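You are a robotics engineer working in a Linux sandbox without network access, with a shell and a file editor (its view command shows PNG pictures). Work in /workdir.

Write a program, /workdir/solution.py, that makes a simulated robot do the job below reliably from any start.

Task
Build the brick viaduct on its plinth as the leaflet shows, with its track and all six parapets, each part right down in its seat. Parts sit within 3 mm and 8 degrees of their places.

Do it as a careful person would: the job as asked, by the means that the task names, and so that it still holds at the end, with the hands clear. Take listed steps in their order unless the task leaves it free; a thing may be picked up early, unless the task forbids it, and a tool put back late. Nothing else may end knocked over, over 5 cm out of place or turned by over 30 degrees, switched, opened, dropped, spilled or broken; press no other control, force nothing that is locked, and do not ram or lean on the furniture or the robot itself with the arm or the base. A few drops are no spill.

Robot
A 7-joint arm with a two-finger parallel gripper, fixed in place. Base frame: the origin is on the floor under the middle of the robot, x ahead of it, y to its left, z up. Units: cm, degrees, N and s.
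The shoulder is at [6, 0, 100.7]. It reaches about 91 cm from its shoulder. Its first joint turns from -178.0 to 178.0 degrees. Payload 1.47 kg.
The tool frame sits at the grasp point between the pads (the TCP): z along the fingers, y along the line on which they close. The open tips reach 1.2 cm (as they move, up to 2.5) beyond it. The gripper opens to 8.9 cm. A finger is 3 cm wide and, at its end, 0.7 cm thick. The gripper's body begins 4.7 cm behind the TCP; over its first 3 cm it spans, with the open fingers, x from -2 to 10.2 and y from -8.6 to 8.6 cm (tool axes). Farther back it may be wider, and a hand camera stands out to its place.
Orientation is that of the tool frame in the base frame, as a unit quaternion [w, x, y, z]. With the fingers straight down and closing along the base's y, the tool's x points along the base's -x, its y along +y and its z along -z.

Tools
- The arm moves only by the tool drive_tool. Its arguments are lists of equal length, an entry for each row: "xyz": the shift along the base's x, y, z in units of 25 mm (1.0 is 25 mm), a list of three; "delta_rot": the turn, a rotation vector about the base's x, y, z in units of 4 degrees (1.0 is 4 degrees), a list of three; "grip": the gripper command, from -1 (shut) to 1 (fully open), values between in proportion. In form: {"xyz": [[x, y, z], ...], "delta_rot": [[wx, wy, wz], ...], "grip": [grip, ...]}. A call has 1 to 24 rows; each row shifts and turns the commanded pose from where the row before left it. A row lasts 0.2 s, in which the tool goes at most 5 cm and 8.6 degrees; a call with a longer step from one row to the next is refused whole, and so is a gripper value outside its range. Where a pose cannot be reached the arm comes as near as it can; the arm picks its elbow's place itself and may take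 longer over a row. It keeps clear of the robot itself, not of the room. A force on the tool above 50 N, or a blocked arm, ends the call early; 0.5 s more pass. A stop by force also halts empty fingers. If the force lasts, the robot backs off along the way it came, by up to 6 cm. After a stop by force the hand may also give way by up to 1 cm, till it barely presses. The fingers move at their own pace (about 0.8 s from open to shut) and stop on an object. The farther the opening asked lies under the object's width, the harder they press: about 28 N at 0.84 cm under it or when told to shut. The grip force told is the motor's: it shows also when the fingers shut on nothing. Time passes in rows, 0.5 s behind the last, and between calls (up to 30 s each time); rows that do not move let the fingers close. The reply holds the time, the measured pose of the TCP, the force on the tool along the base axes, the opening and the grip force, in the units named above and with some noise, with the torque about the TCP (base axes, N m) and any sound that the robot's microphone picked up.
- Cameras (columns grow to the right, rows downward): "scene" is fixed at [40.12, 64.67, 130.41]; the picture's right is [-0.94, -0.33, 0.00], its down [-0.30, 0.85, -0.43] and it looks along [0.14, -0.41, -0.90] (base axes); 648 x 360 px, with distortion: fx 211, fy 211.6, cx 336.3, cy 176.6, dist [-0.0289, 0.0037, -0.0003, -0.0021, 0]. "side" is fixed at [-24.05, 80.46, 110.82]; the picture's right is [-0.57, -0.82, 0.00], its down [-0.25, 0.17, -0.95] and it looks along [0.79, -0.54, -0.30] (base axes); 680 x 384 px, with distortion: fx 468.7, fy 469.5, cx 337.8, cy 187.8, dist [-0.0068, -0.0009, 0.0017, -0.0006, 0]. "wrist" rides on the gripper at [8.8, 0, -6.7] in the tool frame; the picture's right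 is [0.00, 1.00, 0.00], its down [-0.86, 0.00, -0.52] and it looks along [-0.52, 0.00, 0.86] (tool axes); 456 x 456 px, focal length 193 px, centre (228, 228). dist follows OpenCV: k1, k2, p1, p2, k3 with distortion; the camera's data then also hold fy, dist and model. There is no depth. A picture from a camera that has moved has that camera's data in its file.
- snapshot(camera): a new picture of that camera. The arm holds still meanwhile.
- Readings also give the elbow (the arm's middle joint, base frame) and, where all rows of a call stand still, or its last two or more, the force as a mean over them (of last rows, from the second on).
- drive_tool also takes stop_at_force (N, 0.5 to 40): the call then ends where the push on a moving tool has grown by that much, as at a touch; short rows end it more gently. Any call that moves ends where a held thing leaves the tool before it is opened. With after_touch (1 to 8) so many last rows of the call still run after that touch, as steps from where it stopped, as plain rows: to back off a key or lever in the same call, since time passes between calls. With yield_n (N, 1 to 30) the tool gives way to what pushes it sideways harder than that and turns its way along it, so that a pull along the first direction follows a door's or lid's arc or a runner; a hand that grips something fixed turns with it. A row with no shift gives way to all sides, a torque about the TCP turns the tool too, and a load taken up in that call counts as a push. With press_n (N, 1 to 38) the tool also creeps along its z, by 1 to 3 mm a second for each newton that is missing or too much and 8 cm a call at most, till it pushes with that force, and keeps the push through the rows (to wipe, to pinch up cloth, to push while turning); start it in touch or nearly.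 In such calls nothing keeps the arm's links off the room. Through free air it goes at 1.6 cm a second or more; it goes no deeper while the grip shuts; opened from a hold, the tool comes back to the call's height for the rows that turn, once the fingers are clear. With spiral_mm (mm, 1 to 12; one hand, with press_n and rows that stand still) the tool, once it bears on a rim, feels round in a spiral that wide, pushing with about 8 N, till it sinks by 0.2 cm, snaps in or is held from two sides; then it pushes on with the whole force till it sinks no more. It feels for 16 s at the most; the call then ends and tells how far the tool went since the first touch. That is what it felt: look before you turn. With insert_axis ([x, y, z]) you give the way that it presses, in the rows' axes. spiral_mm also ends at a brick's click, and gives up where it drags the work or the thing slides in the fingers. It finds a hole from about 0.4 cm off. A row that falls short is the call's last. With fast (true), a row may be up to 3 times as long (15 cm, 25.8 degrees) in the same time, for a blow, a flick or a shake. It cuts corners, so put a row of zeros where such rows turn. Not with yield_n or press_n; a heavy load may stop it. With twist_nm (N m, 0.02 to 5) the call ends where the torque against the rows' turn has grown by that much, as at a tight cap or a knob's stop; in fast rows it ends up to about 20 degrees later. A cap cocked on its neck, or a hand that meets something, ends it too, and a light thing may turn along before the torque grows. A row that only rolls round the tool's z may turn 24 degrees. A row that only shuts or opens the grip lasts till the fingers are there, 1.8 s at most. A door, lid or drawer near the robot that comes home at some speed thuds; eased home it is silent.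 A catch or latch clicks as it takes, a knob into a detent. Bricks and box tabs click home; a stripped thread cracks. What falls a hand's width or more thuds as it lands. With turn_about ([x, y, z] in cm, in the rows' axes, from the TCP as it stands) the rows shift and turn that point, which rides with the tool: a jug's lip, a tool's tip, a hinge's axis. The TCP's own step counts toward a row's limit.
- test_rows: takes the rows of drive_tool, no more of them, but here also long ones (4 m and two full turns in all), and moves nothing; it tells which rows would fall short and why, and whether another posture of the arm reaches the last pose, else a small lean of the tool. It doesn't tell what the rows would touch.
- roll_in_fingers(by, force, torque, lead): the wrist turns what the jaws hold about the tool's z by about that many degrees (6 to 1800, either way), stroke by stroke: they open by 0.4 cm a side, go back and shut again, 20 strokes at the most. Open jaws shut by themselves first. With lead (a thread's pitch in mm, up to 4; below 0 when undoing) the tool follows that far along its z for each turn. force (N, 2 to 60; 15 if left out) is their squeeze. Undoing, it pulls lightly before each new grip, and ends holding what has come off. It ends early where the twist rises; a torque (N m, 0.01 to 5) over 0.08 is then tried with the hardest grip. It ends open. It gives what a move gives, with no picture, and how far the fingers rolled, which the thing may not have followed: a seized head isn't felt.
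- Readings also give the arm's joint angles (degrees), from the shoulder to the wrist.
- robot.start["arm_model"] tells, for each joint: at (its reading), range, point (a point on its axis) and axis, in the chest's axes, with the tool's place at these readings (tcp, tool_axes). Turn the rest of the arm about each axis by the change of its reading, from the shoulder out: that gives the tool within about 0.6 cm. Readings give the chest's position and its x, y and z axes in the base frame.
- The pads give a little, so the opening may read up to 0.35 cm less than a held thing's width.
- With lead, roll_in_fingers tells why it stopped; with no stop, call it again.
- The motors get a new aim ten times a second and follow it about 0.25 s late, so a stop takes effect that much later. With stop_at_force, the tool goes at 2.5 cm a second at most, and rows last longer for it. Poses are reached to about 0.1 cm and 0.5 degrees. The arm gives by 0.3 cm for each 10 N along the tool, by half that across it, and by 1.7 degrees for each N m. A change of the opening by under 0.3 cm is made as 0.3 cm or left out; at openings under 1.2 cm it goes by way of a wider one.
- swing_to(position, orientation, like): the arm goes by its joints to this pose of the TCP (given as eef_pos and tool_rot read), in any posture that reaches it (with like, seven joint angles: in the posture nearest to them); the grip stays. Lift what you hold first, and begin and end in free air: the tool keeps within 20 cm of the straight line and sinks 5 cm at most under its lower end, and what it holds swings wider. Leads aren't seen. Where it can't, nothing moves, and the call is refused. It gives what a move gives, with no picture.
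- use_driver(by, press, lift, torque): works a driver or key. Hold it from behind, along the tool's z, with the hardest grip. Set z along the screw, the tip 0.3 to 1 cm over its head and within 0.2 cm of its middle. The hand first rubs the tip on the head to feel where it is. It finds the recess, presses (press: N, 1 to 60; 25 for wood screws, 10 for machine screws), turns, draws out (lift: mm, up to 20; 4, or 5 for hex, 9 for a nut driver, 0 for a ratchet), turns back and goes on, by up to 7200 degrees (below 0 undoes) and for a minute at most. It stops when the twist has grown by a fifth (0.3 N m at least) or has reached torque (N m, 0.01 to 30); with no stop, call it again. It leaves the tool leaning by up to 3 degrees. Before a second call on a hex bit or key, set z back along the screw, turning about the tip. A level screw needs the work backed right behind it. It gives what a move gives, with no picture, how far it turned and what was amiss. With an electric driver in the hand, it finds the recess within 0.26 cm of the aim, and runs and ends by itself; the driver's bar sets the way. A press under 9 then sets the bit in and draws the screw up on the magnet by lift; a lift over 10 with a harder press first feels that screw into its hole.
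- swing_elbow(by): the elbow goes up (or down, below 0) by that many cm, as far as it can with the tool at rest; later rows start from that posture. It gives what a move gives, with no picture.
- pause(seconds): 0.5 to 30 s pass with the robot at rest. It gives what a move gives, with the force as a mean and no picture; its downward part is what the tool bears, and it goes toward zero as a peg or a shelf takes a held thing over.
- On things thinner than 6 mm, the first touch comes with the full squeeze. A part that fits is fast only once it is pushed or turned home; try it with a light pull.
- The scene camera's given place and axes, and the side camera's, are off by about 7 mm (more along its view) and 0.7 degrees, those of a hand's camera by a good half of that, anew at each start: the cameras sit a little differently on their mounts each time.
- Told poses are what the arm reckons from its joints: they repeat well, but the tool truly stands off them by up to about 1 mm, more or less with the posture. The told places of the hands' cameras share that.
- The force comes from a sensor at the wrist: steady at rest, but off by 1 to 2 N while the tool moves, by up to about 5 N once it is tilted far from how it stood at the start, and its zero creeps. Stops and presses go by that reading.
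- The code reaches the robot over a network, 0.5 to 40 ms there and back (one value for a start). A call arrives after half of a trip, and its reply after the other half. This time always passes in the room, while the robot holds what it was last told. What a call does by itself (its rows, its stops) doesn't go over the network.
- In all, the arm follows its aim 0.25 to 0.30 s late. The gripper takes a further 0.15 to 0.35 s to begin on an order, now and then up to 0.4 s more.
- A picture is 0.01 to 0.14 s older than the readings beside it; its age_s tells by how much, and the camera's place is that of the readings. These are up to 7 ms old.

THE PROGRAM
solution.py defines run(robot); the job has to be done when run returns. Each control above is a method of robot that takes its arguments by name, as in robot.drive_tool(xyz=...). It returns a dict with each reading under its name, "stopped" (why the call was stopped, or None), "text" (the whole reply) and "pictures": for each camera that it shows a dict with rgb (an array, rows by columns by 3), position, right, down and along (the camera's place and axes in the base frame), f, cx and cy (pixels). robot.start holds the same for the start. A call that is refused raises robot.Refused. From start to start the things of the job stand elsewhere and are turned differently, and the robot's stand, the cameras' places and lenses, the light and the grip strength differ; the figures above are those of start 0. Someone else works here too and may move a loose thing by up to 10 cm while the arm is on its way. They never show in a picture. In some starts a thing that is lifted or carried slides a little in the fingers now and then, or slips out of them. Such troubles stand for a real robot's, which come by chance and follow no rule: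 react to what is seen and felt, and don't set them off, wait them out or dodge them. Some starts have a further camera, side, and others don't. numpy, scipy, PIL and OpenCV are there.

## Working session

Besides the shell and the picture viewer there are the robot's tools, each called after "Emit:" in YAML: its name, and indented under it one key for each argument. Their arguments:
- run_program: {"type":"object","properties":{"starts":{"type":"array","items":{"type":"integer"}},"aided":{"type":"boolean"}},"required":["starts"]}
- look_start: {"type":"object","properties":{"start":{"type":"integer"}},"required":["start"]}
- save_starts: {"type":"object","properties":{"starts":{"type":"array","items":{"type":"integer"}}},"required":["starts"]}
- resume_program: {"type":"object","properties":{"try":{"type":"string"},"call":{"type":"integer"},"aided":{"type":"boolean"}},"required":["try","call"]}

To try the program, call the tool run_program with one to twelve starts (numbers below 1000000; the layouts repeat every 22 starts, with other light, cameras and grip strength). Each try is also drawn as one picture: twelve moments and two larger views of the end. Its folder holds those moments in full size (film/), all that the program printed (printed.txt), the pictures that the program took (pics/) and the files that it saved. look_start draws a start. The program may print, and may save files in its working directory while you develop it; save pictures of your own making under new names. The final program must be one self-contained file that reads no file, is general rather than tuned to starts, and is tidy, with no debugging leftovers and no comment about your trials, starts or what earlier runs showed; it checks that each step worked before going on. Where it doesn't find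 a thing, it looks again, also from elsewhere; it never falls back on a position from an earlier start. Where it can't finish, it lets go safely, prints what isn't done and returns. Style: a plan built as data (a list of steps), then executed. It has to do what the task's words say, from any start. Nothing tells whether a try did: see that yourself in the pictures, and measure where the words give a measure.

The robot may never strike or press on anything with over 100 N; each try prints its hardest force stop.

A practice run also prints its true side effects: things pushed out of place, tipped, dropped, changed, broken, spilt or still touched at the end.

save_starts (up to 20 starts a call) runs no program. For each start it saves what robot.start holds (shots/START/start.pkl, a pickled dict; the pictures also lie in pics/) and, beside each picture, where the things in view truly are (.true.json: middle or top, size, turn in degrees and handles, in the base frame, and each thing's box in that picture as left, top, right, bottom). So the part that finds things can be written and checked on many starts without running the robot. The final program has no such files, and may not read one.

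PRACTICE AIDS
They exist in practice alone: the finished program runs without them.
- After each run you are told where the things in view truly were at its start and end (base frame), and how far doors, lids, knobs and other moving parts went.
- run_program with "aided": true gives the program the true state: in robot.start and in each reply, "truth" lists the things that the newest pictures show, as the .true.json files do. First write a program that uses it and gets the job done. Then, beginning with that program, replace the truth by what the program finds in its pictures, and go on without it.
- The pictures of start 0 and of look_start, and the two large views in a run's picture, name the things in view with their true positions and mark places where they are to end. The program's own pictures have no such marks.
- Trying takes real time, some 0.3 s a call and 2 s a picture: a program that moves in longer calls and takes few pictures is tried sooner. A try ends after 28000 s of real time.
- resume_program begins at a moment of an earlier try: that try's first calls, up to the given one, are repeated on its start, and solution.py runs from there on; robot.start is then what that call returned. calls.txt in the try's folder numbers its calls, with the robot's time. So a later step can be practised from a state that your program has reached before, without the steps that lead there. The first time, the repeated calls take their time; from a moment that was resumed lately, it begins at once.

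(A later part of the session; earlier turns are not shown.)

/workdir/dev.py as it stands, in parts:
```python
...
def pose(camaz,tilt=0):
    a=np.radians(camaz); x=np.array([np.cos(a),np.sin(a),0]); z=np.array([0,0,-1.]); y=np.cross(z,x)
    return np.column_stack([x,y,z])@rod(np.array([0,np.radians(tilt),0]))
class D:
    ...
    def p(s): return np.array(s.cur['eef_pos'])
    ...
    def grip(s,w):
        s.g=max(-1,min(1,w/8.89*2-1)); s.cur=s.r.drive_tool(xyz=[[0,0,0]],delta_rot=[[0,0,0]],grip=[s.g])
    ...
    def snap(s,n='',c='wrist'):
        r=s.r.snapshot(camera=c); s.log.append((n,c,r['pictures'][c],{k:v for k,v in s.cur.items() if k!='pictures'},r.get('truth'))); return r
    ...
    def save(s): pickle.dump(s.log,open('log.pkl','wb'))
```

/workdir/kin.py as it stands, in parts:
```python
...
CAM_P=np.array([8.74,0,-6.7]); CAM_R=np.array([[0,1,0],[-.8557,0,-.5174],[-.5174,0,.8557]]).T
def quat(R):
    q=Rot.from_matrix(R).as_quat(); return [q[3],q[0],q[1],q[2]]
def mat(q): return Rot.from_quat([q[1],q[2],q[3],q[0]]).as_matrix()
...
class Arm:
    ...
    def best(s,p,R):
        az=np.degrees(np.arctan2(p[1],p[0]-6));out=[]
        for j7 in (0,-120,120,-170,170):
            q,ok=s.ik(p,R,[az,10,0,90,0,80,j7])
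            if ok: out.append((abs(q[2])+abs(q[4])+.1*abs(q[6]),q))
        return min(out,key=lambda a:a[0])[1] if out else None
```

View /workdir/v/a.png

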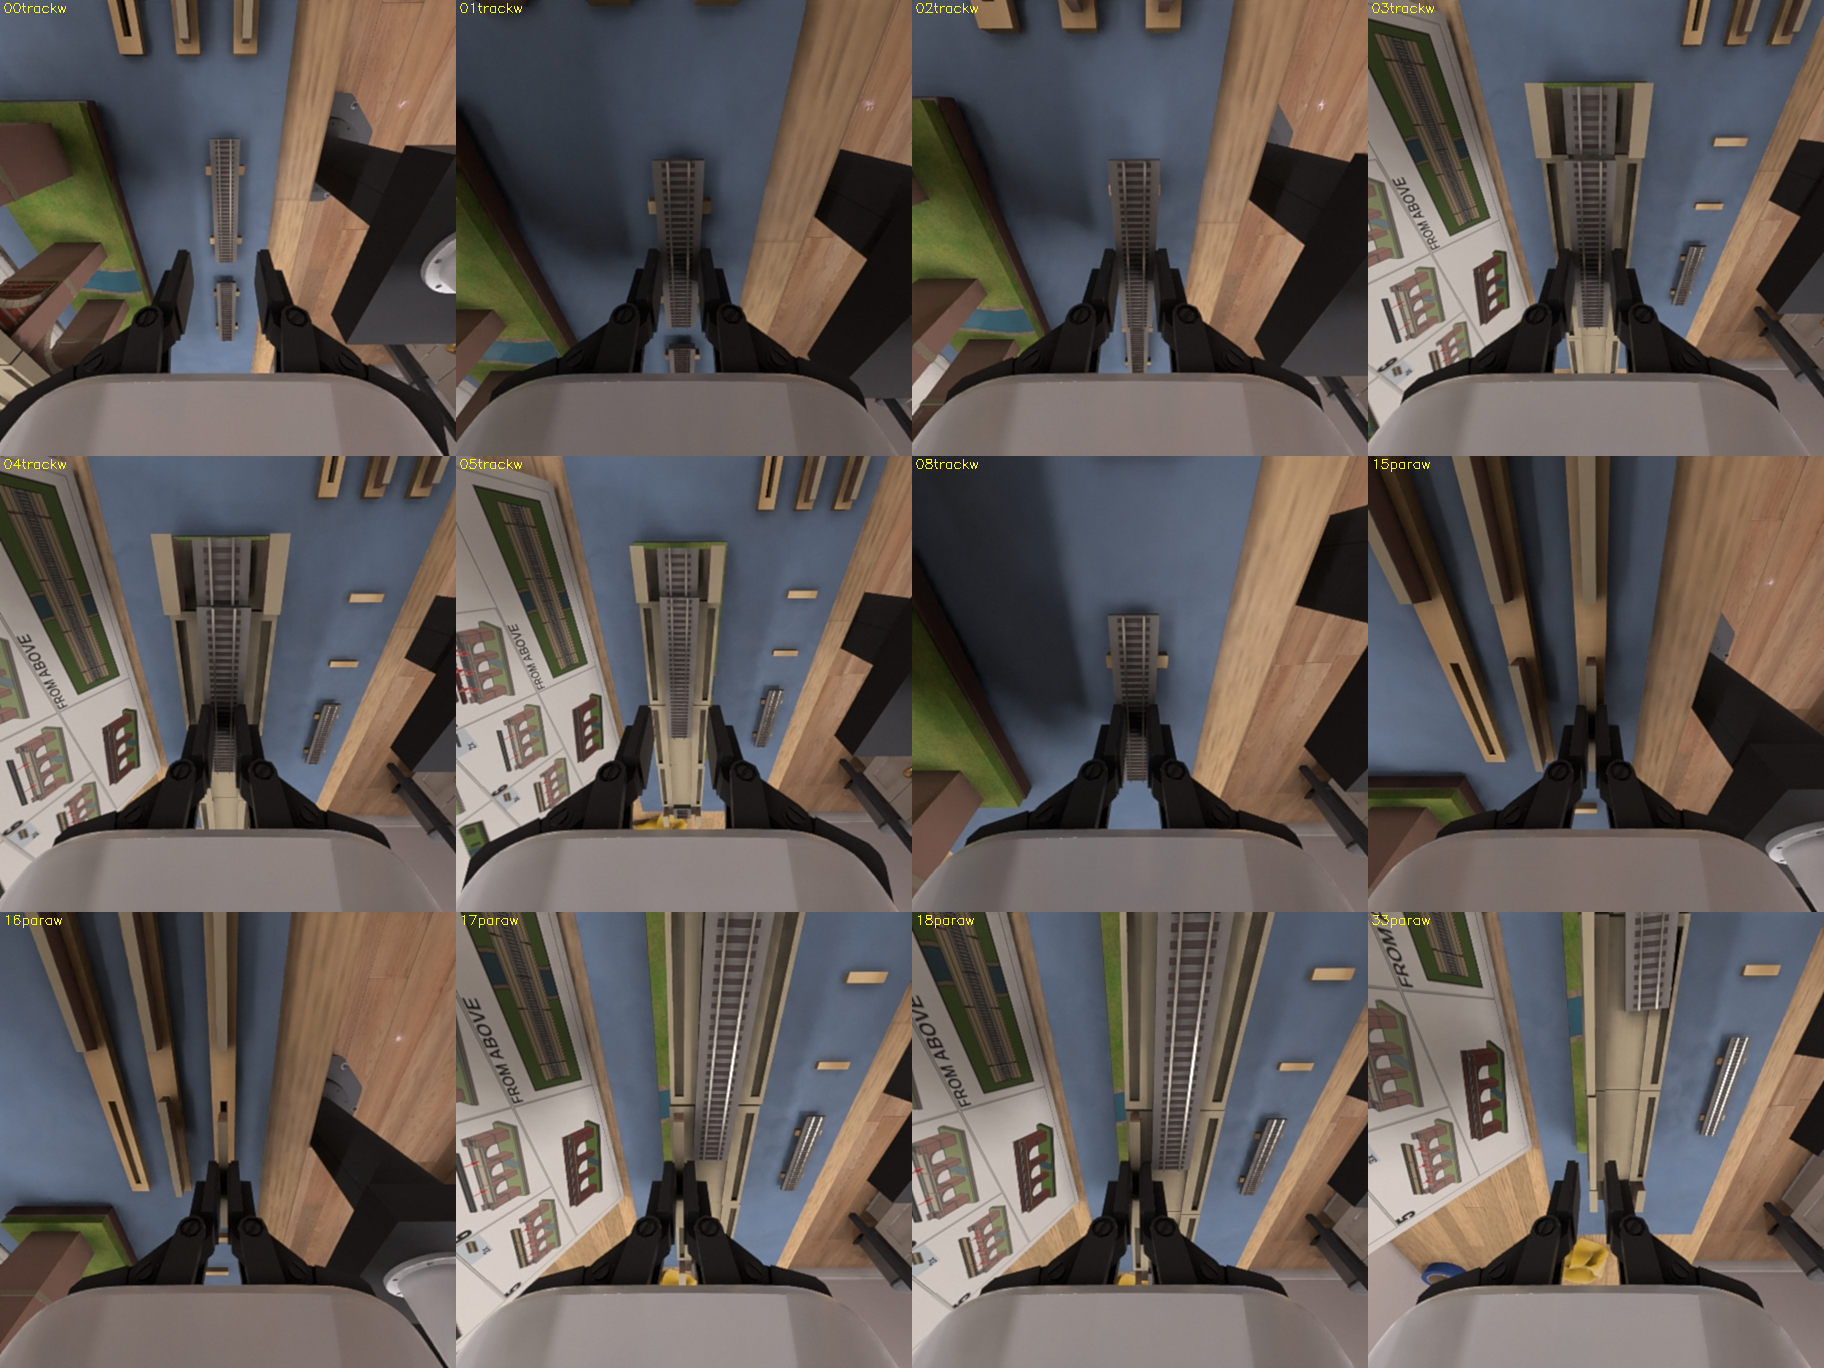

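```bash
cd /workdir; ls -l --time-style=full-iso runs/009_start14/ runs/010_start14 | cut -c30-; python3 - <<'E'
import pickle,numpy as np
from kin import *
for s in list(range(26))+[44,45]:
    st=pickle.load(open(f'shots/{s}/start.pkl','rb')); w=st['pictures']['wrist']; R=mat(st['tool_rot'])
    C=np.column_stack([w['right'],w['down'],w['along']])
    print(s,w['rgb'].shape,w['f'],w['cx'],w['cy'],w.get('dist'),(R.T@(np.array(w['position'])-st['eef_pos'])).round(2),np.degrees(Rot.from_matrix(CAM_R.T@R.T@C).as_rotvec()).round(2),st['chest position'],st['eef_pos'],st['joint angles'][-1],st['width'],[ (k,p['rgb'].shape[:2],p.get('model')) for k,p in st['pictures'].items() if k!='wrist'])
print({k:v for k,v in w.items() if k!='rgb'}); print({k:v for k,v in st['pictures']['scene'].items() if k!='rgb'})
E
```

```text
5553 1970-01-01 00:00:00.000000000 +0000 calls.txt
4096 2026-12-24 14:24:54.470122933 +0000 film
4837 1970-01-01 00:00:00.000000000 +0000 film.png
6528 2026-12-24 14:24:38.606122175 +0000 log.pkl
4096 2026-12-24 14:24:38.573774402 +0000 pics
4899 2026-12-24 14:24:38.034122147 +0000 printed.txt
1928 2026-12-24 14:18:24.998478842 +0000 solution.py



9212 1970-01-01 00:00:00.000000000 +0000 calls.txt
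4096 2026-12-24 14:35:46.542154106 +0000 film
0151 1970-01-01 00:00:00.000000000 +0000 film.png
9632 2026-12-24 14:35:30.538153341 +0000 log.pkl
4096 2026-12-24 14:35:30.518280774 +0000 pics
3810 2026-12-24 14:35:30.006153316 +0000 printed.txt
1739 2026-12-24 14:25:49.967154856 +0000 solution.py
0 (456, 456, 3) 192.7 228.0 228.0 None [ 8.74  0.05 -6.7 ] [ 0.    0.05 -0.01] [-0.01, -0.02, 100.7] [44.85, -11.34, 102.17] 158.0 8.88 [('scene', (360, 648), 'radial'), ('side', (384, 680), 'radial')]
1 (456, 456, 3) 192.7 228.0 228.0 None [ 8.54 -0.09 -6.79] [0.11 0.1  0.04] [-0.01, 0.03, 100.67] [37.96, 9.55, 108.33] -141.4 8.89 [('scene', (360, 648), 'radial'), ('side', (384, 680), 'radial')]
2 (456, 456, 3) 192.7 228.0 228.0 None [ 8.54 -0.04 -6.83] [ 0.15  0.15 -0.05] [0.01, -0.0, 100.7] [45.26, -9.53, 103.75] 160.2 8.88 [('scene', (360, 648), 'radial'), ('side', (384, 680), 'radial')]
3 (456, 456, 3) 192.7 228.0 228.0 None [ 8.64  0.1  -6.81] [ 0.01 -0.14  0.01] [0.01, -0.0, 100.69] [39.27, -24.43, 106.55] 143.2 8.88 [('scene', (360, 648), 'radial'), ('side', (384, 680), 'radial')]
4 (456, 456, 3) 192.7 228.0 228.0 None [ 8.62 -0.1  -6.81] [0.   0.05 0.01] [0.0, -0.0, 100.71] [17.6, 35.7, 101.63] -107.8 8.88 [('scene', (360, 648), 'radial'), ('side', (384, 680), 'radial')]
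5 (456, 456, 3) 192.7 228.0 228.0 None [ 8.75 -0.06 -6.82] [-0.08 -0.03  0.  ] [-0.0, 0.02, 100.69] [43.72, 9.19, 108.98] -139.5 8.88 [('scene', (360, 648), 'radial'), ('side', (384, 680), 'radial')]
6 (456, 456, 3) 192.7 228.0 228.0 None [ 8.67  0.14 -6.82] [-0.03 -0.07  0.06] [-0.0, 0.01, 100.7] [14.35, 32.94, 102.43] -103.9 8.87 [('scene', (360, 648), 'radial'), ('side', (384, 680), 'radial')]
7 (456, 456, 3) 192.7 228.0 228.0 None [ 8.63  0.08 -6.8 ] [0.02 0.08 0.12] [0.0, 0.01, 100.72] [18.49, 40.55, 110.17] -107.1 8.87 [('scene', (360, 648), 'radial'), ('side', (384, 680), 'radial')]
8 (456, 456, 3) 192.7 228.0 228.0 None [ 8.69 -0.09 -6.83] [-0.01  0.03 -0.08] [-0.01, -0.01, 100.69] [43.77, -17.99, 104.97] 152.4 8.88 [('scene', (360, 648), 'radial'), ('side', (384, 680), 'radial')]
9 (456, 456, 3) 192.7 228.0 228.0 None [ 8.75 -0.02 -6.8 ] [0.03 0.01 0.02] [0.01, 0.01, 100.7] [17.27, 37.28, 106.84] -106.9 8.89 [('scene', (360, 648), 'radial'), ('side', (384, 680), 'radial')]
10 (456, 456, 3) 192.7 228.0 228.0 None [ 8.54 -0.09 -6.82] [ 0.12  0.1  -0.03] [-0.0, -0.01, 100.71] [32.81, 33.14, 101.75] -129.1 8.89 [('scene', (360, 648), 'radial'), ('side', (384, 680), 'radial')]
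11 (456, 456, 3) 192.7 228.0 228.0 None [ 8.69 -0.01 -6.81] [ 0.07  0.06 -0.03] [-0.01, 0.01, 100.7] [29.55, 32.26, 104.88] -126.3 8.88 [('scene', (360, 648), 'radial'), ('side', (384, 680), 'radial')]
12 (456, 456, 3) 192.7 228.0 228.0 None [ 8.76  0.06 -6.8 ] [ 0.03 -0.03  0.08] [0.0, 0.0, 100.71] [39.12, -2.58, 108.8] -148.9 8.88 [('scene', (360, 648), 'radial'), ('side', (384, 680), 'radial')]
13 (456, 456, 3) 192.7 228.0 228.0 None [ 8.68  0.07 -6.78] [0.09 0.09 0.02] [0.01, -0.0, 100.7] [38.93, 24.98, 106.12] -142.2 8.88 [('scene', (360, 648), 'radial'), ('side', (384, 680), 'radial')]
14 (456, 456, 3) 192.7 228.0 228.0 None [ 8.65 -0.1  -6.8 ] [ 0.05 -0.04  0.1 ] [0.0, -0.01, 100.72] [25.9, -29.13, 104.55] 124.2 8.87 [('scene', (360, 648), 'radial'), ('side', (384, 680), 'radial')]
15 (456, 456, 3) 192.7 228.0 228.0 None [ 8.66 -0.13 -6.81] [ 0.1   0.03 -0.11] [0.01, 0.0, 100.7] [40.19, 35.22, 105.95] -133.9 8.88 [('scene', (360, 648), 'radial'), ('side', (384, 680), 'radial')]
16 (456, 456, 3) 192.7 228.0 228.0 None [ 8.59  0.04 -6.79] [0.02 0.01 0.15] [-0.01, 0.0, 100.73] [39.04, 36.42, 106.45] -132.3 8.89 [('scene', (360, 648), 'radial'), ('side', (384, 680), 'radial')]
17 (456, 456, 3) 192.7 228.0 228.0 None [ 8.73 -0.05 -6.81] [ 0.04  0.03 -0.02] [0.0, -0.02, 100.71] [42.78, 0.46, 110.18] -147.2 8.88 [('scene', (360, 648), 'radial'), ('side', (384, 680), 'radial')]
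18 (456, 456, 3) 192.7 228.0 228.0 None [ 8.69  0.11 -6.81] [0.06 0.03 0.07] [0.0, -0.01, 100.7] [53.14, -5.02, 102.37] 137.9 8.9 [('scene', (360, 648), 'radial'), ('side', (384, 680), 'radial')]
19 (456, 456, 3) 192.7 228.0 228.0 None [ 8.58 -0.07 -6.79] [ 0.05 -0.01 -0.05] [-0.01, 0.0, 100.69] [40.88, 19.0, 108.6] -142.5 8.87 [('scene', (360, 648), 'radial'), ('side', (384, 680), 'radial')]
20 (456, 456, 3) 192.7 228.0 228.0 None [ 8.6  -0.06 -6.8 ] [-0.   -0.03 -0.02] [-0.01, 0.01, 100.7] [25.23, 39.45, 101.63] -116.0 8.88 [('scene', (360, 648), 'radial'), ('side', (384, 680), 'radial')]
21 (456, 456, 3) 192.7 228.0 228.0 None [ 8.72 -0.06 -6.82] [-0.01 -0.05  0.06] [-0.01, -0.0, 100.71] [51.96, -8.11, 102.59] -150.3 8.88 [('scene', (360, 648), 'radial'), ('side', (384, 680), 'radial')]
22 (456, 456, 3) 192.7 228.0 228.0 None [ 8.61 -0.08 -6.8 ] [-0.03  0.04  0.05] [0.0, 0.0, 100.69] [45.3, -5.37, 107.04] -154.3 8.88 [('scene', (360, 648), 'radial'), ('side', (384, 680), 'radial')]
23 (456, 456, 3) 192.7 228.0 228.0 None [ 8.71 -0.03 -6.82] [ 0.01  0.04 -0.03] [0.01, -0.0, 100.69] [23.64, 42.92, 100.05] -112.4 8.88 [('scene', (360, 648), 'radial'), ('side', (384, 680), 'radial')]
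24 (456, 456, 3) 192.7 228.0 228.0 None [ 8.59 -0.05 -6.81] [0.05 0.05 0.09] [0.02, 0.01, 100.69] [20.35, 30.95, 108.27] -115.7 8.87 [('scene', (360, 648), 'radial'), ('side', (384, 680), 'radial')]
25 (456, 456, 3) 192.7 228.0 228.0 None [ 8.77  0.1  -6.84] [ 0.06 -0.09 -0.09] [-0.02, 0.0, 100.7] [22.58, -36.68, 104.48] 114.2 8.88 [('scene', (360, 648), 'radial'), ('side', (384, 680), 'radial')]
44 (456, 456, 3) 192.7 228.0 228.0 None [ 8.73  0.02 -6.77] [ 0.1  -0.04 -0.05] [0.01, -0.01, 100.7] [44.3, 29.77, 100.6] -142.0 8.89 [('scene', (360, 648), 'radial'), ('side', (384, 680), 'radial')]
45 (456, 456, 3) 192.7 228.0 228.0 None [ 8.72 -0.11 -6.81] [ 0.01  0.02 -0.1 ] [0.0, -0.0, 100.7] [43.49, -15.99, 106.93] 153.0 8.88 [('scene', (360, 648), 'radial'), ('side', (384, 680), 'radial')]
{'position': array([ 34.76, -16.09, 113.72]), 'right': array([-0.0016,  1.    , -0.0027]), 'down': array([0.8548, 0.0027, 0.519 ]), 'along': array([ 0.519 , -0.0014, -0.8548]), 'f': 192.7, 'cx': 228.0, 'cy': 228.0, 'age_s': 0.038}
{'position': array([  5.03,  49.65, 146.42]), 'right': array([-0.995 , -0.0995,  0.    ]), 'down': array([-0.0899,  0.8997, -0.4272]), 'along': array([ 0.0425, -0.4251, -0.9042]), 'f': 211.0, 'cx': 336.3, 'cy': 176.6, 'fy': 211.6, 'dist': array([-0.0289,  0.0037, -0.0003, -0.0021,  0.    ]), 'model': 'radial', 'age_s': 0.028}
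```

```bash
cd /workdir; python3 - <<'E'
import pickle,numpy as np
from kin import *
L=pickle.load(open('runs/009_start14/log.pkl','rb'))+pickle.load(open('runs/010_start14/log.pkl','rb'))+pickle.load(open('runs/006_start14/log.pkl','rb'))
A=[];b=[];rot=[]
for l in L:
    if l[1]!='wrist': continue
    w,r=l[2],l[3]; C=np.column_stack([w['right'],w['down'],w['along']]); R=C@CAM_R.T
    A.append(np.c_[R,np.eye(3)]); b.append(np.array(w['position'])-r['eef_pos']); rot.append(np.degrees(Rot.from_matrix(R.T@mat(r['tool_rot'])).as_rotvec()))
A=np.concatenate(A);b=np.concatenate(b);x=np.linalg.lstsq(A,b,rcond=None)[0]; e=(b-A@x).reshape(-1,3); print(x.round(3),e.std(0).round(3),np.abs(e).max(0).round(3)); print(np.mean(rot,0).round(3),np.std(rot,0).round(3))
print(e[:40].round(2).tolist())
E
cat runs/009_start14/calls.txt | head -50 | tr '\n' ';'
```

```text
[ 8.658e+00 -2.000e-03 -6.756e+00 -1.500e-02 -1.010e-01  4.900e-02] [0.014 0.016 0.02 ] [0.046 0.055 0.049]
[ 0.014 -0.02  -0.041] [0.05  0.041 0.045]
[[0.01, -0.0, -0.02], [-0.0, -0.03, 0.0], [0.02, -0.01, 0.01], [-0.01, 0.03, 0.01], [0.02, 0.0, 0.02], [-0.01, 0.01, 0.0], [0.03, 0.02, -0.01], [0.03, -0.02, -0.04], [-0.01, -0.0, 0.0], [0.02, 0.01, 0.04], [-0.0, 0.01, -0.0], [0.04, -0.0, 0.02], [-0.05, -0.0, 0.02], [0.01, -0.01, -0.05], [-0.0, 0.02, 0.02], [-0.01, -0.02, -0.02], [-0.0, -0.02, -0.0], [0.01, -0.03, 0.01], [0.01, -0.02, 0.01], [-0.01, 0.03, 0.01], [-0.02, 0.01, -0.01], [0.02, -0.01, 0.01], [-0.0, 0.01, 0.04], [-0.01, 0.01, -0.04], [0.02, -0.02, 0.02], [-0.0, -0.02, 0.01], [-0.0, -0.03, 0.02], [-0.01, 0.01, 0.03], [0.0, -0.01, -0.0], [-0.01, -0.03, -0.02], [-0.0, 0.0, -0.01], [0.01, -0.01, 0.02], [0.02, 0.01, 0.01], [-0.01, -0.02, 0.01], [-0.0, -0.0, 0.02], [0.01, 0.0, 0.0], [-0.0, 0.02, -0.04], [-0.0, 0.02,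 0.0], [-0.01, -0.01, 0.01], [-0.0, 0.01, 0.03]]
1 1.2 s drive_tool;2 4.0 s swing_to;3 5.7 s drive_tool;4 5.7 s snapshot;5 9.5 s drive_tool;6 11.7 s drive_tool;7 11.7 s snapshot;8 12.6 s drive_tool;9 12.6 s snapshot;10 13.7 s drive_tool;11 14.6 s drive_tool;12 18.0 s swing_to;13 19.4 s drive_tool;14 19.4 s snapshot;15 20.2 s drive_tool;16 21.9 s drive_tool;17 23.3 s drive_tool;18 24.1 s drive_tool;19 24.1 s snapshot;20 24.1 s snapshot;21 25.1 s drive_tool;22 26.2 s drive_tool;23 31.5 s swing_to;24 33.5 s drive_tool;25 33.5 s snapshot;26 37.2 s drive_tool;27 39.4 s drive_tool;28 39.4 s snapshot;29 40.2 s drive_tool;30 40.2 s snapshot;31 41.2 s drive_tool;32 42.2 s drive_tool;33 44.0 s swing_to;34 45.3 s drive_tool;35 45.3 s snapshot;36 46.1 s drive_tool;37 47.7 s drive_tool;38 48.9 s drive_tool;39 49.6 s drive_tool;40 49.6 s snapshot;41 49.6 s snapshot;42 51.0 s drive_tool;43 52.3 s drive_tool;44 53.9 s swing_to;45 55.0 s drive_tool;46 55.0 s snapshot;47 58.8 s drive_tool;48 60.2 s drive_tool;49 60.2 s snapshot;50 61.1 s drive_tool;
```

```bash
cd /workdir; cat > solution.py <<'E'
import sys; sys.path.insert(0,'/workdir')
from dev import *
def run(robot):
    d=D(robot); T=[t for t in robot.start['truth'] if 'track' in t['name']]
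    c=np.mean([t['centre'][:2] for t in T],0); y=T[0]['yaw']; u=np.array([np.cos(np.radians(y)),np.sin(np.radians(y))]); v=np.array([-u[1],u[0]]); c=c+15.5*v
    tm=[0,0,time.time()]
    def view(n,uu,vv,z,az=None,tilts=(31,)):
        xy=c+u*uu+v*vv; a=np.degrees(np.arctan2(xy[1],xy[0]-6)) if az is None else y+az
        for pull in (0,3,6,9,12):
          for t in tilts:
            R=pose(a,t); r=xy-[6,0]; p=np.r_[xy-pull*r/np.linalg.norm(r),z]-R@CAM_P
            w=p-24.7*R[:,2]
            if np.hypot(w[0]-6,w[1])<27: continue
            q=d.arm.best(p,R)
            if q is None or q[3]>160: continue
            t0=time.time()
            try: d.cur=robot.swing_to(position=list(p),orientation=quat(R),like=list(q))
            except robot.Refused as e: print('REF',n,p.round(),str(e)[:100]); continue
            t1=time.time(); d.snap(n); tm[0]+=t1-t0; tm[1]+=time.time()-t1; return
        print('none',n,uu,vv)
    d.grip(8.89)
    view('cal',0,-6,104,90,(31,20))
    view('cal',10,0,102,0,(0,))
    for uu,vv in((24,-18),(38,-18),(50,-12),(50,4),(37,6),(24,6),(36,-6)): view('B',uu,vv,104,None,(31,20,10,0))
    view('cal',0,4,102,90,(0,))
    view('cal',-10,0,102,180,(0,))
    for uu,vv in((-22,6),(-36,6),(-50,4),(-50,-14),(-36,-18),(-22,-16),(-35,-6)): view('A',uu,vv,106,None,(31,20,10,0))
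    d.log.append(('start',robot.start)); d.save(); print(tm[:2],time.time()-tm[2],time.strftime('%X'))
E
```

```text
(no output)
```

Emit:
run_program:
  starts: [0,1,2,3]
  aided: true

```text
start 0: the program ran to its end; ended at 38 s after 37 calls; force stops 0; side effects: none; picture: runs/011_start0/film.png
truly, at the start (base frame, cm): viaduct abutment middle [33.4, 64.2, 81.6], turned 90.0 degrees; viaduct pier middle [33.5, 51.1, 80.6], turned 60.0 degrees; viaduct track middle [42.4, 26.9, 76.3], turned -45.0 degrees; viaduct abutment middle [40.8, 48.3, 81.6], turned 165.0 degrees; viaduct pier middle [45.8, 53.6, 80.6], turned -92.0 degrees; viaduct track middle [54.4, 14.8, 76.3], turned -45.0 degrees; viaduct arch middle [84.1, 12.9, 77.6], turned 141.0 degrees; deck slab middle [19.3, 53.0, 75.7], turned 26.0 degrees; parapet wall middle [65.5, 1.7, 76.4], turned -45.0 degrees; parapet wall middle [79.4, 19.2, 76.0], turned -153.0 degrees; viaduct arch middle [88.8, -0.1, 77.0], turned -167.0 degrees; deck slab middle [26.0, 43.9, 75.8], turned -98.0 degrees; parapet wall middle [68.3, 4.5, 76.4], turned -45.0 degrees; parapet wall middle [82.1, -9.0, 74.8], turned -130.0 degrees; viaduct arch middle [80.3, 8.1, 77.6], turned -45.0 degrees; deck slab middle [33.9, 37.5, 75.8], turned 45.0 degrees
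truly, at the end (base frame, cm): viaduct abutment middle [33.4, 64.2, 81.6], turned 90.0 degrees; viaduct pier middle [33.5, 51.1, 80.6], turned 60.0 degrees; viaduct track middle [42.4, 26.9, 76.3], turned -45.0 degrees; viaduct abutment middle [40.8, 48.3, 81.6], turned 165.0 degrees; viaduct pier middle [45.8, 53.6, 80.6], turned -92.0 degrees; viaduct track middle [54.4, 14.8, 76.3], turned -45.0 degrees; viaduct arch middle [84.1, 12.9, 77.6], turned 141.0 degrees; deck slab middle [19.3, 53.0, 75.7], turned 26.0 degrees; parapet wall middle [65.5, 1.7, 76.4], turned -45.0 degrees; parapet wall middle [79.4, 19.2, 76.0], turned -153.0 degrees; viaduct arch middle [88.8, -0.1, 77.0], turned -167.0 degrees; deck slab middle [26.0, 43.9, 75.8], turned -98.0 degrees; parapet wall middle [68.3, 4.5, 76.4], turned -45.0 degrees; parapet wall middle [82.1, -9.0, 74.8], turned -130.0 degrees; viaduct arch middle [80.3, 8.1, 77.6], turned -45.0 degrees; deck slab middle [33.9, 37.5, 75.8], turned 45.0 degrees
[18.603551387786865, 9.69481110572815] 30.91555690765381 14:42:29

start 1: the program ran to its end; ended at 35 s after 37 calls; force stops 0; side effects: none; picture: runs/011_start1/film.png
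truly, at the start (base frame, cm): viaduct abutment middle [34.6, 57.9, 81.6], turned -111.0 degrees; viaduct pier middle [30.4, 50.2, 80.6], turned -45.0 degrees; viaduct track middle [42.4, 19.8, 76.3], turned -45.0 degrees; viaduct abutment middle [45.2, 46.8, 81.6], turned 67.0 degrees; viaduct pier middle [20.7, 56.9, 76.4], turned 56.0 degrees; viaduct track middle [54.4, 7.8, 76.3], turned -45.0 degrees; viaduct arch middle [82.0, 11.3, 77.6], turned -45.0 degrees; deck slab middle [21.1, 45.9, 75.8], turned -57.0 degrees; parapet wall middle [65.5, -5.4, 76.4], turned -45.0 degrees; parapet wall middle [73.8, -13.7, 76.4], turned -45.0 degrees; viaduct arch middle [90.2, 3.2, 77.6], turned -45.0 degrees; deck slab middle [27.9, 36.4, 75.8], turned 45.0 degrees; parapet wall middle [68.3, -2.5, 76.4], turned -45.0 degrees; parapet wall middle [79.6, -10.8, 75.8], turned 141.0 degrees; viaduct arch middle [80.3, 1.1, 77.6], turned -45.0 degrees; deck slab middle [30.3, 26.4, 75.8], turned 28.0 degrees
truly, at the end (base frame, cm): viaduct abutment middle [34.6, 57.9, 81.6], turned -111.0 degrees; viaduct pier middle [30.4, 50.2, 80.6], turned -45.0 degrees; viaduct track middle [42.4, 19.8, 76.3], turned -45.0 degrees; viaduct abutment middle [45.2, 46.8, 81.6], turned 67.0 degrees; viaduct pier middle [20.7, 56.9, 76.4], turned 56.0 degrees; viaduct track middle [54.4, 7.8, 76.3], turned -45.0 degrees; viaduct arch middle [82.0, 11.3, 77.6], turned -45.0 degrees; deck slab middle [21.1, 45.9, 75.8], turned -57.0 degrees; parapet wall middle [65.5, -5.4, 76.4], turned -45.0 degrees; parapet wall middle [73.8, -13.7, 76.4], turned -45.0 degrees; viaduct arch middle [90.2, 3.2, 77.6], turned -45.0 degrees; deck slab middle [27.9, 36.4, 75.8], turned 45.0 degrees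; parapet wall middle [68.3, -2.5, 76.4], turned -45.0 degrees; parapet wall middle [79.6, -10.8, 75.8], turned 141.0 degrees; viaduct arch middle [80.3, 1.1, 77.6], turned -45.0 degrees; deck slab middle [30.3, 26.4, 75.8], turned 28.0 degrees
[17.891989946365356, 10.547481298446655] 30.231619834899902 14:42:30

start 2: the program ran to its end; ended at 37 s after 37 calls; force stops 0; side effects: none; picture: runs/011_start2/film.png
truly, at the start (base frame, cm): viaduct abutment middle [29.1, 63.7, 81.6], turned -162.0 degrees; viaduct pier middle [12.2, 66.2, 76.4], turned -129.0 degrees; viaduct track middle [35.4, 26.9, 76.3], turned -45.0 degrees; viaduct abutment middle [26.2, 53.0, 81.6], turned -143.0 degrees; viaduct pier middle [37.9, 49.9, 80.6], turned -22.0 degrees; viaduct track middle [47.4, 14.8, 76.3], turned -45.0 degrees; viaduct arch middle [75.0, 18.4, 77.6], turned -45.0 degrees; deck slab middle [11.3, 54.0, 75.4], turned -3.0 degrees; parapet wall middle [58.4, 1.7, 76.4], turned -45.0 degrees; parapet wall middle [66.8, -6.6, 76.4], turned -45.0 degrees; viaduct arch middle [83.1, 10.3, 77.6], turned -45.0 degrees; deck slab middle [20.9, 43.5, 75.8], turned 45.0 degrees; parapet wall middle [80.5, 0.1, 76.0], turned -84.0 degrees; parapet wall middle [69.6, -3.8, 76.4], turned -45.0 degrees; viaduct arch middle [69.9, 9.9, 77.6], turned -17.0 degrees; deck slab middle [26.9, 37.5, 75.8], turned 45.0 degrees
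truly, at the end (base frame, cm): viaduct abutment middle [29.1, 63.7, 81.6], turned -162.0 degrees; viaduct pier middle [12.2, 66.2, 76.4], turned -129.0 degrees; viaduct track middle [35.4, 26.9, 76.3], turned -45.0 degrees; viaduct abutment middle [26.2, 53.0, 81.6], turned -143.0 degrees; viaduct pier middle [37.9, 49.9, 80.6], turned -22.0 degrees; viaduct track middle [47.4, 14.8, 76.3], turned -45.0 degrees; viaduct arch middle [75.0, 18.4, 77.6], turned -45.0 degrees; deck slab middle [11.3, 54.0, 75.4], turned -3.0 degrees; parapet wall middle [58.4, 1.7, 76.4], turned -45.0 degrees; parapet wall middle [66.8, -6.6, 76.4], turned -45.0 degrees; viaduct arch middle [83.1, 10.3, 77.6], turned -45.0 degrees; deck slab middle [20.9, 43.5, 75.8], turned 45.0 degrees; parapet wall middle [80.5, 0.1, 76.0], turned -84.0 degrees; parapet wall middle [69.6, -3.8, 76.4], turned -45.0 degrees; viaduct arch middle [69.9, 9.9, 77.6], turned -17.0 degrees; deck slab middle [26.9, 37.5, 75.8], turned 45.0 degrees
[19.272764921188354, 10.435453414916992] 30.592057704925537 14:42:31

start 3: the program ran to its end; ended at 37 s after 33 calls; force stops 0; side effects: none; picture: runs/011_start3/film.png
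truly, at the start (base frame, cm): viaduct abutment middle [54.2, 14.2, 81.6], turned 30.0 degrees; viaduct pier middle [52.4, 1.9, 80.6], turned 13.0 degrees; viaduct track middle [34.0, -16.0, 76.3], turned -90.0 degrees; viaduct abutment middle [34.6, 29.5, 76.5], turned 30.0 degrees; viaduct pier middle [53.9, 8.1, 80.6], turned -94.0 degrees; viaduct track middle [34.0, -33.0, 76.3], turned -90.0 degrees; viaduct arch middle [51.4, -50.9, 77.6], turned -174.0 degrees; deck slab middle [31.3, 15.8, 75.8], turned -94.0 degrees; parapet wall middle [32.5, -50.1, 76.4], turned -90.0 degrees; parapet wall middle [33.8, -69.5, 74.8], turned -22.0 degrees; viaduct arch middle [56.0, -61.5, 77.6], turned -90.0 degrees; deck slab middle [35.5, 6.0, 75.8], turned 0.0 degrees; parapet wall middle [36.5, -50.1, 76.4], turned -90.0 degrees; parapet wall middle [36.5, -61.9, 76.4], turned -90.0 degrees; viaduct arch middle [47.4, -61.5, 77.6], turned 69.0 degrees; deck slab middle [37.5, -2.7, 75.8], turned -2.0 degrees
truly, at the end (base frame, cm): viaduct abutment middle [54.2, 14.2, 81.6], turned 30.0 degrees; viaduct pier middle [52.4, 1.9, 80.6], turned 13.0 degrees; viaduct track middle [34.0, -16.0, 76.3], turned -90.0 degrees; viaduct abutment middle [34.6, 29.5, 76.5], turned 30.0 degrees; viaduct pier middle [53.9, 8.1, 80.6], turned -94.0 degrees; viaduct track middle [34.0, -33.0, 76.3], turned -90.0 degrees; viaduct arch middle [51.4, -50.9, 77.6], turned -174.0 degrees; deck slab middle [31.3, 15.8, 75.8], turned -94.0 degrees; parapet wall middle [32.5, -50.1, 76.4], turned -90.0 degrees; parapet wall middle [33.8, -69.5, 74.8], turned -22.0 degrees; viaduct arch middle [56.0, -61.5, 77.6], turned -90.0 degrees; deck slab middle [35.5, 6.0, 75.8], turned 0.0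 degrees; parapet wall middle [36.5, -50.1, 76.4], turned -90.0 degrees; parapet wall middle [36.5, -61.9, 76.4], turned -90.0 degrees; viaduct arch middle [47.4, -61.5, 77.6], turned 69.0 degrees; deck slab middle [37.5, -2.7, 75.8], turned -2.0 degrees
none A -36 -18
none A -22 -16
[17.88666820526123, 9.960065126419067] 30.152150630950928 14:42:29
```

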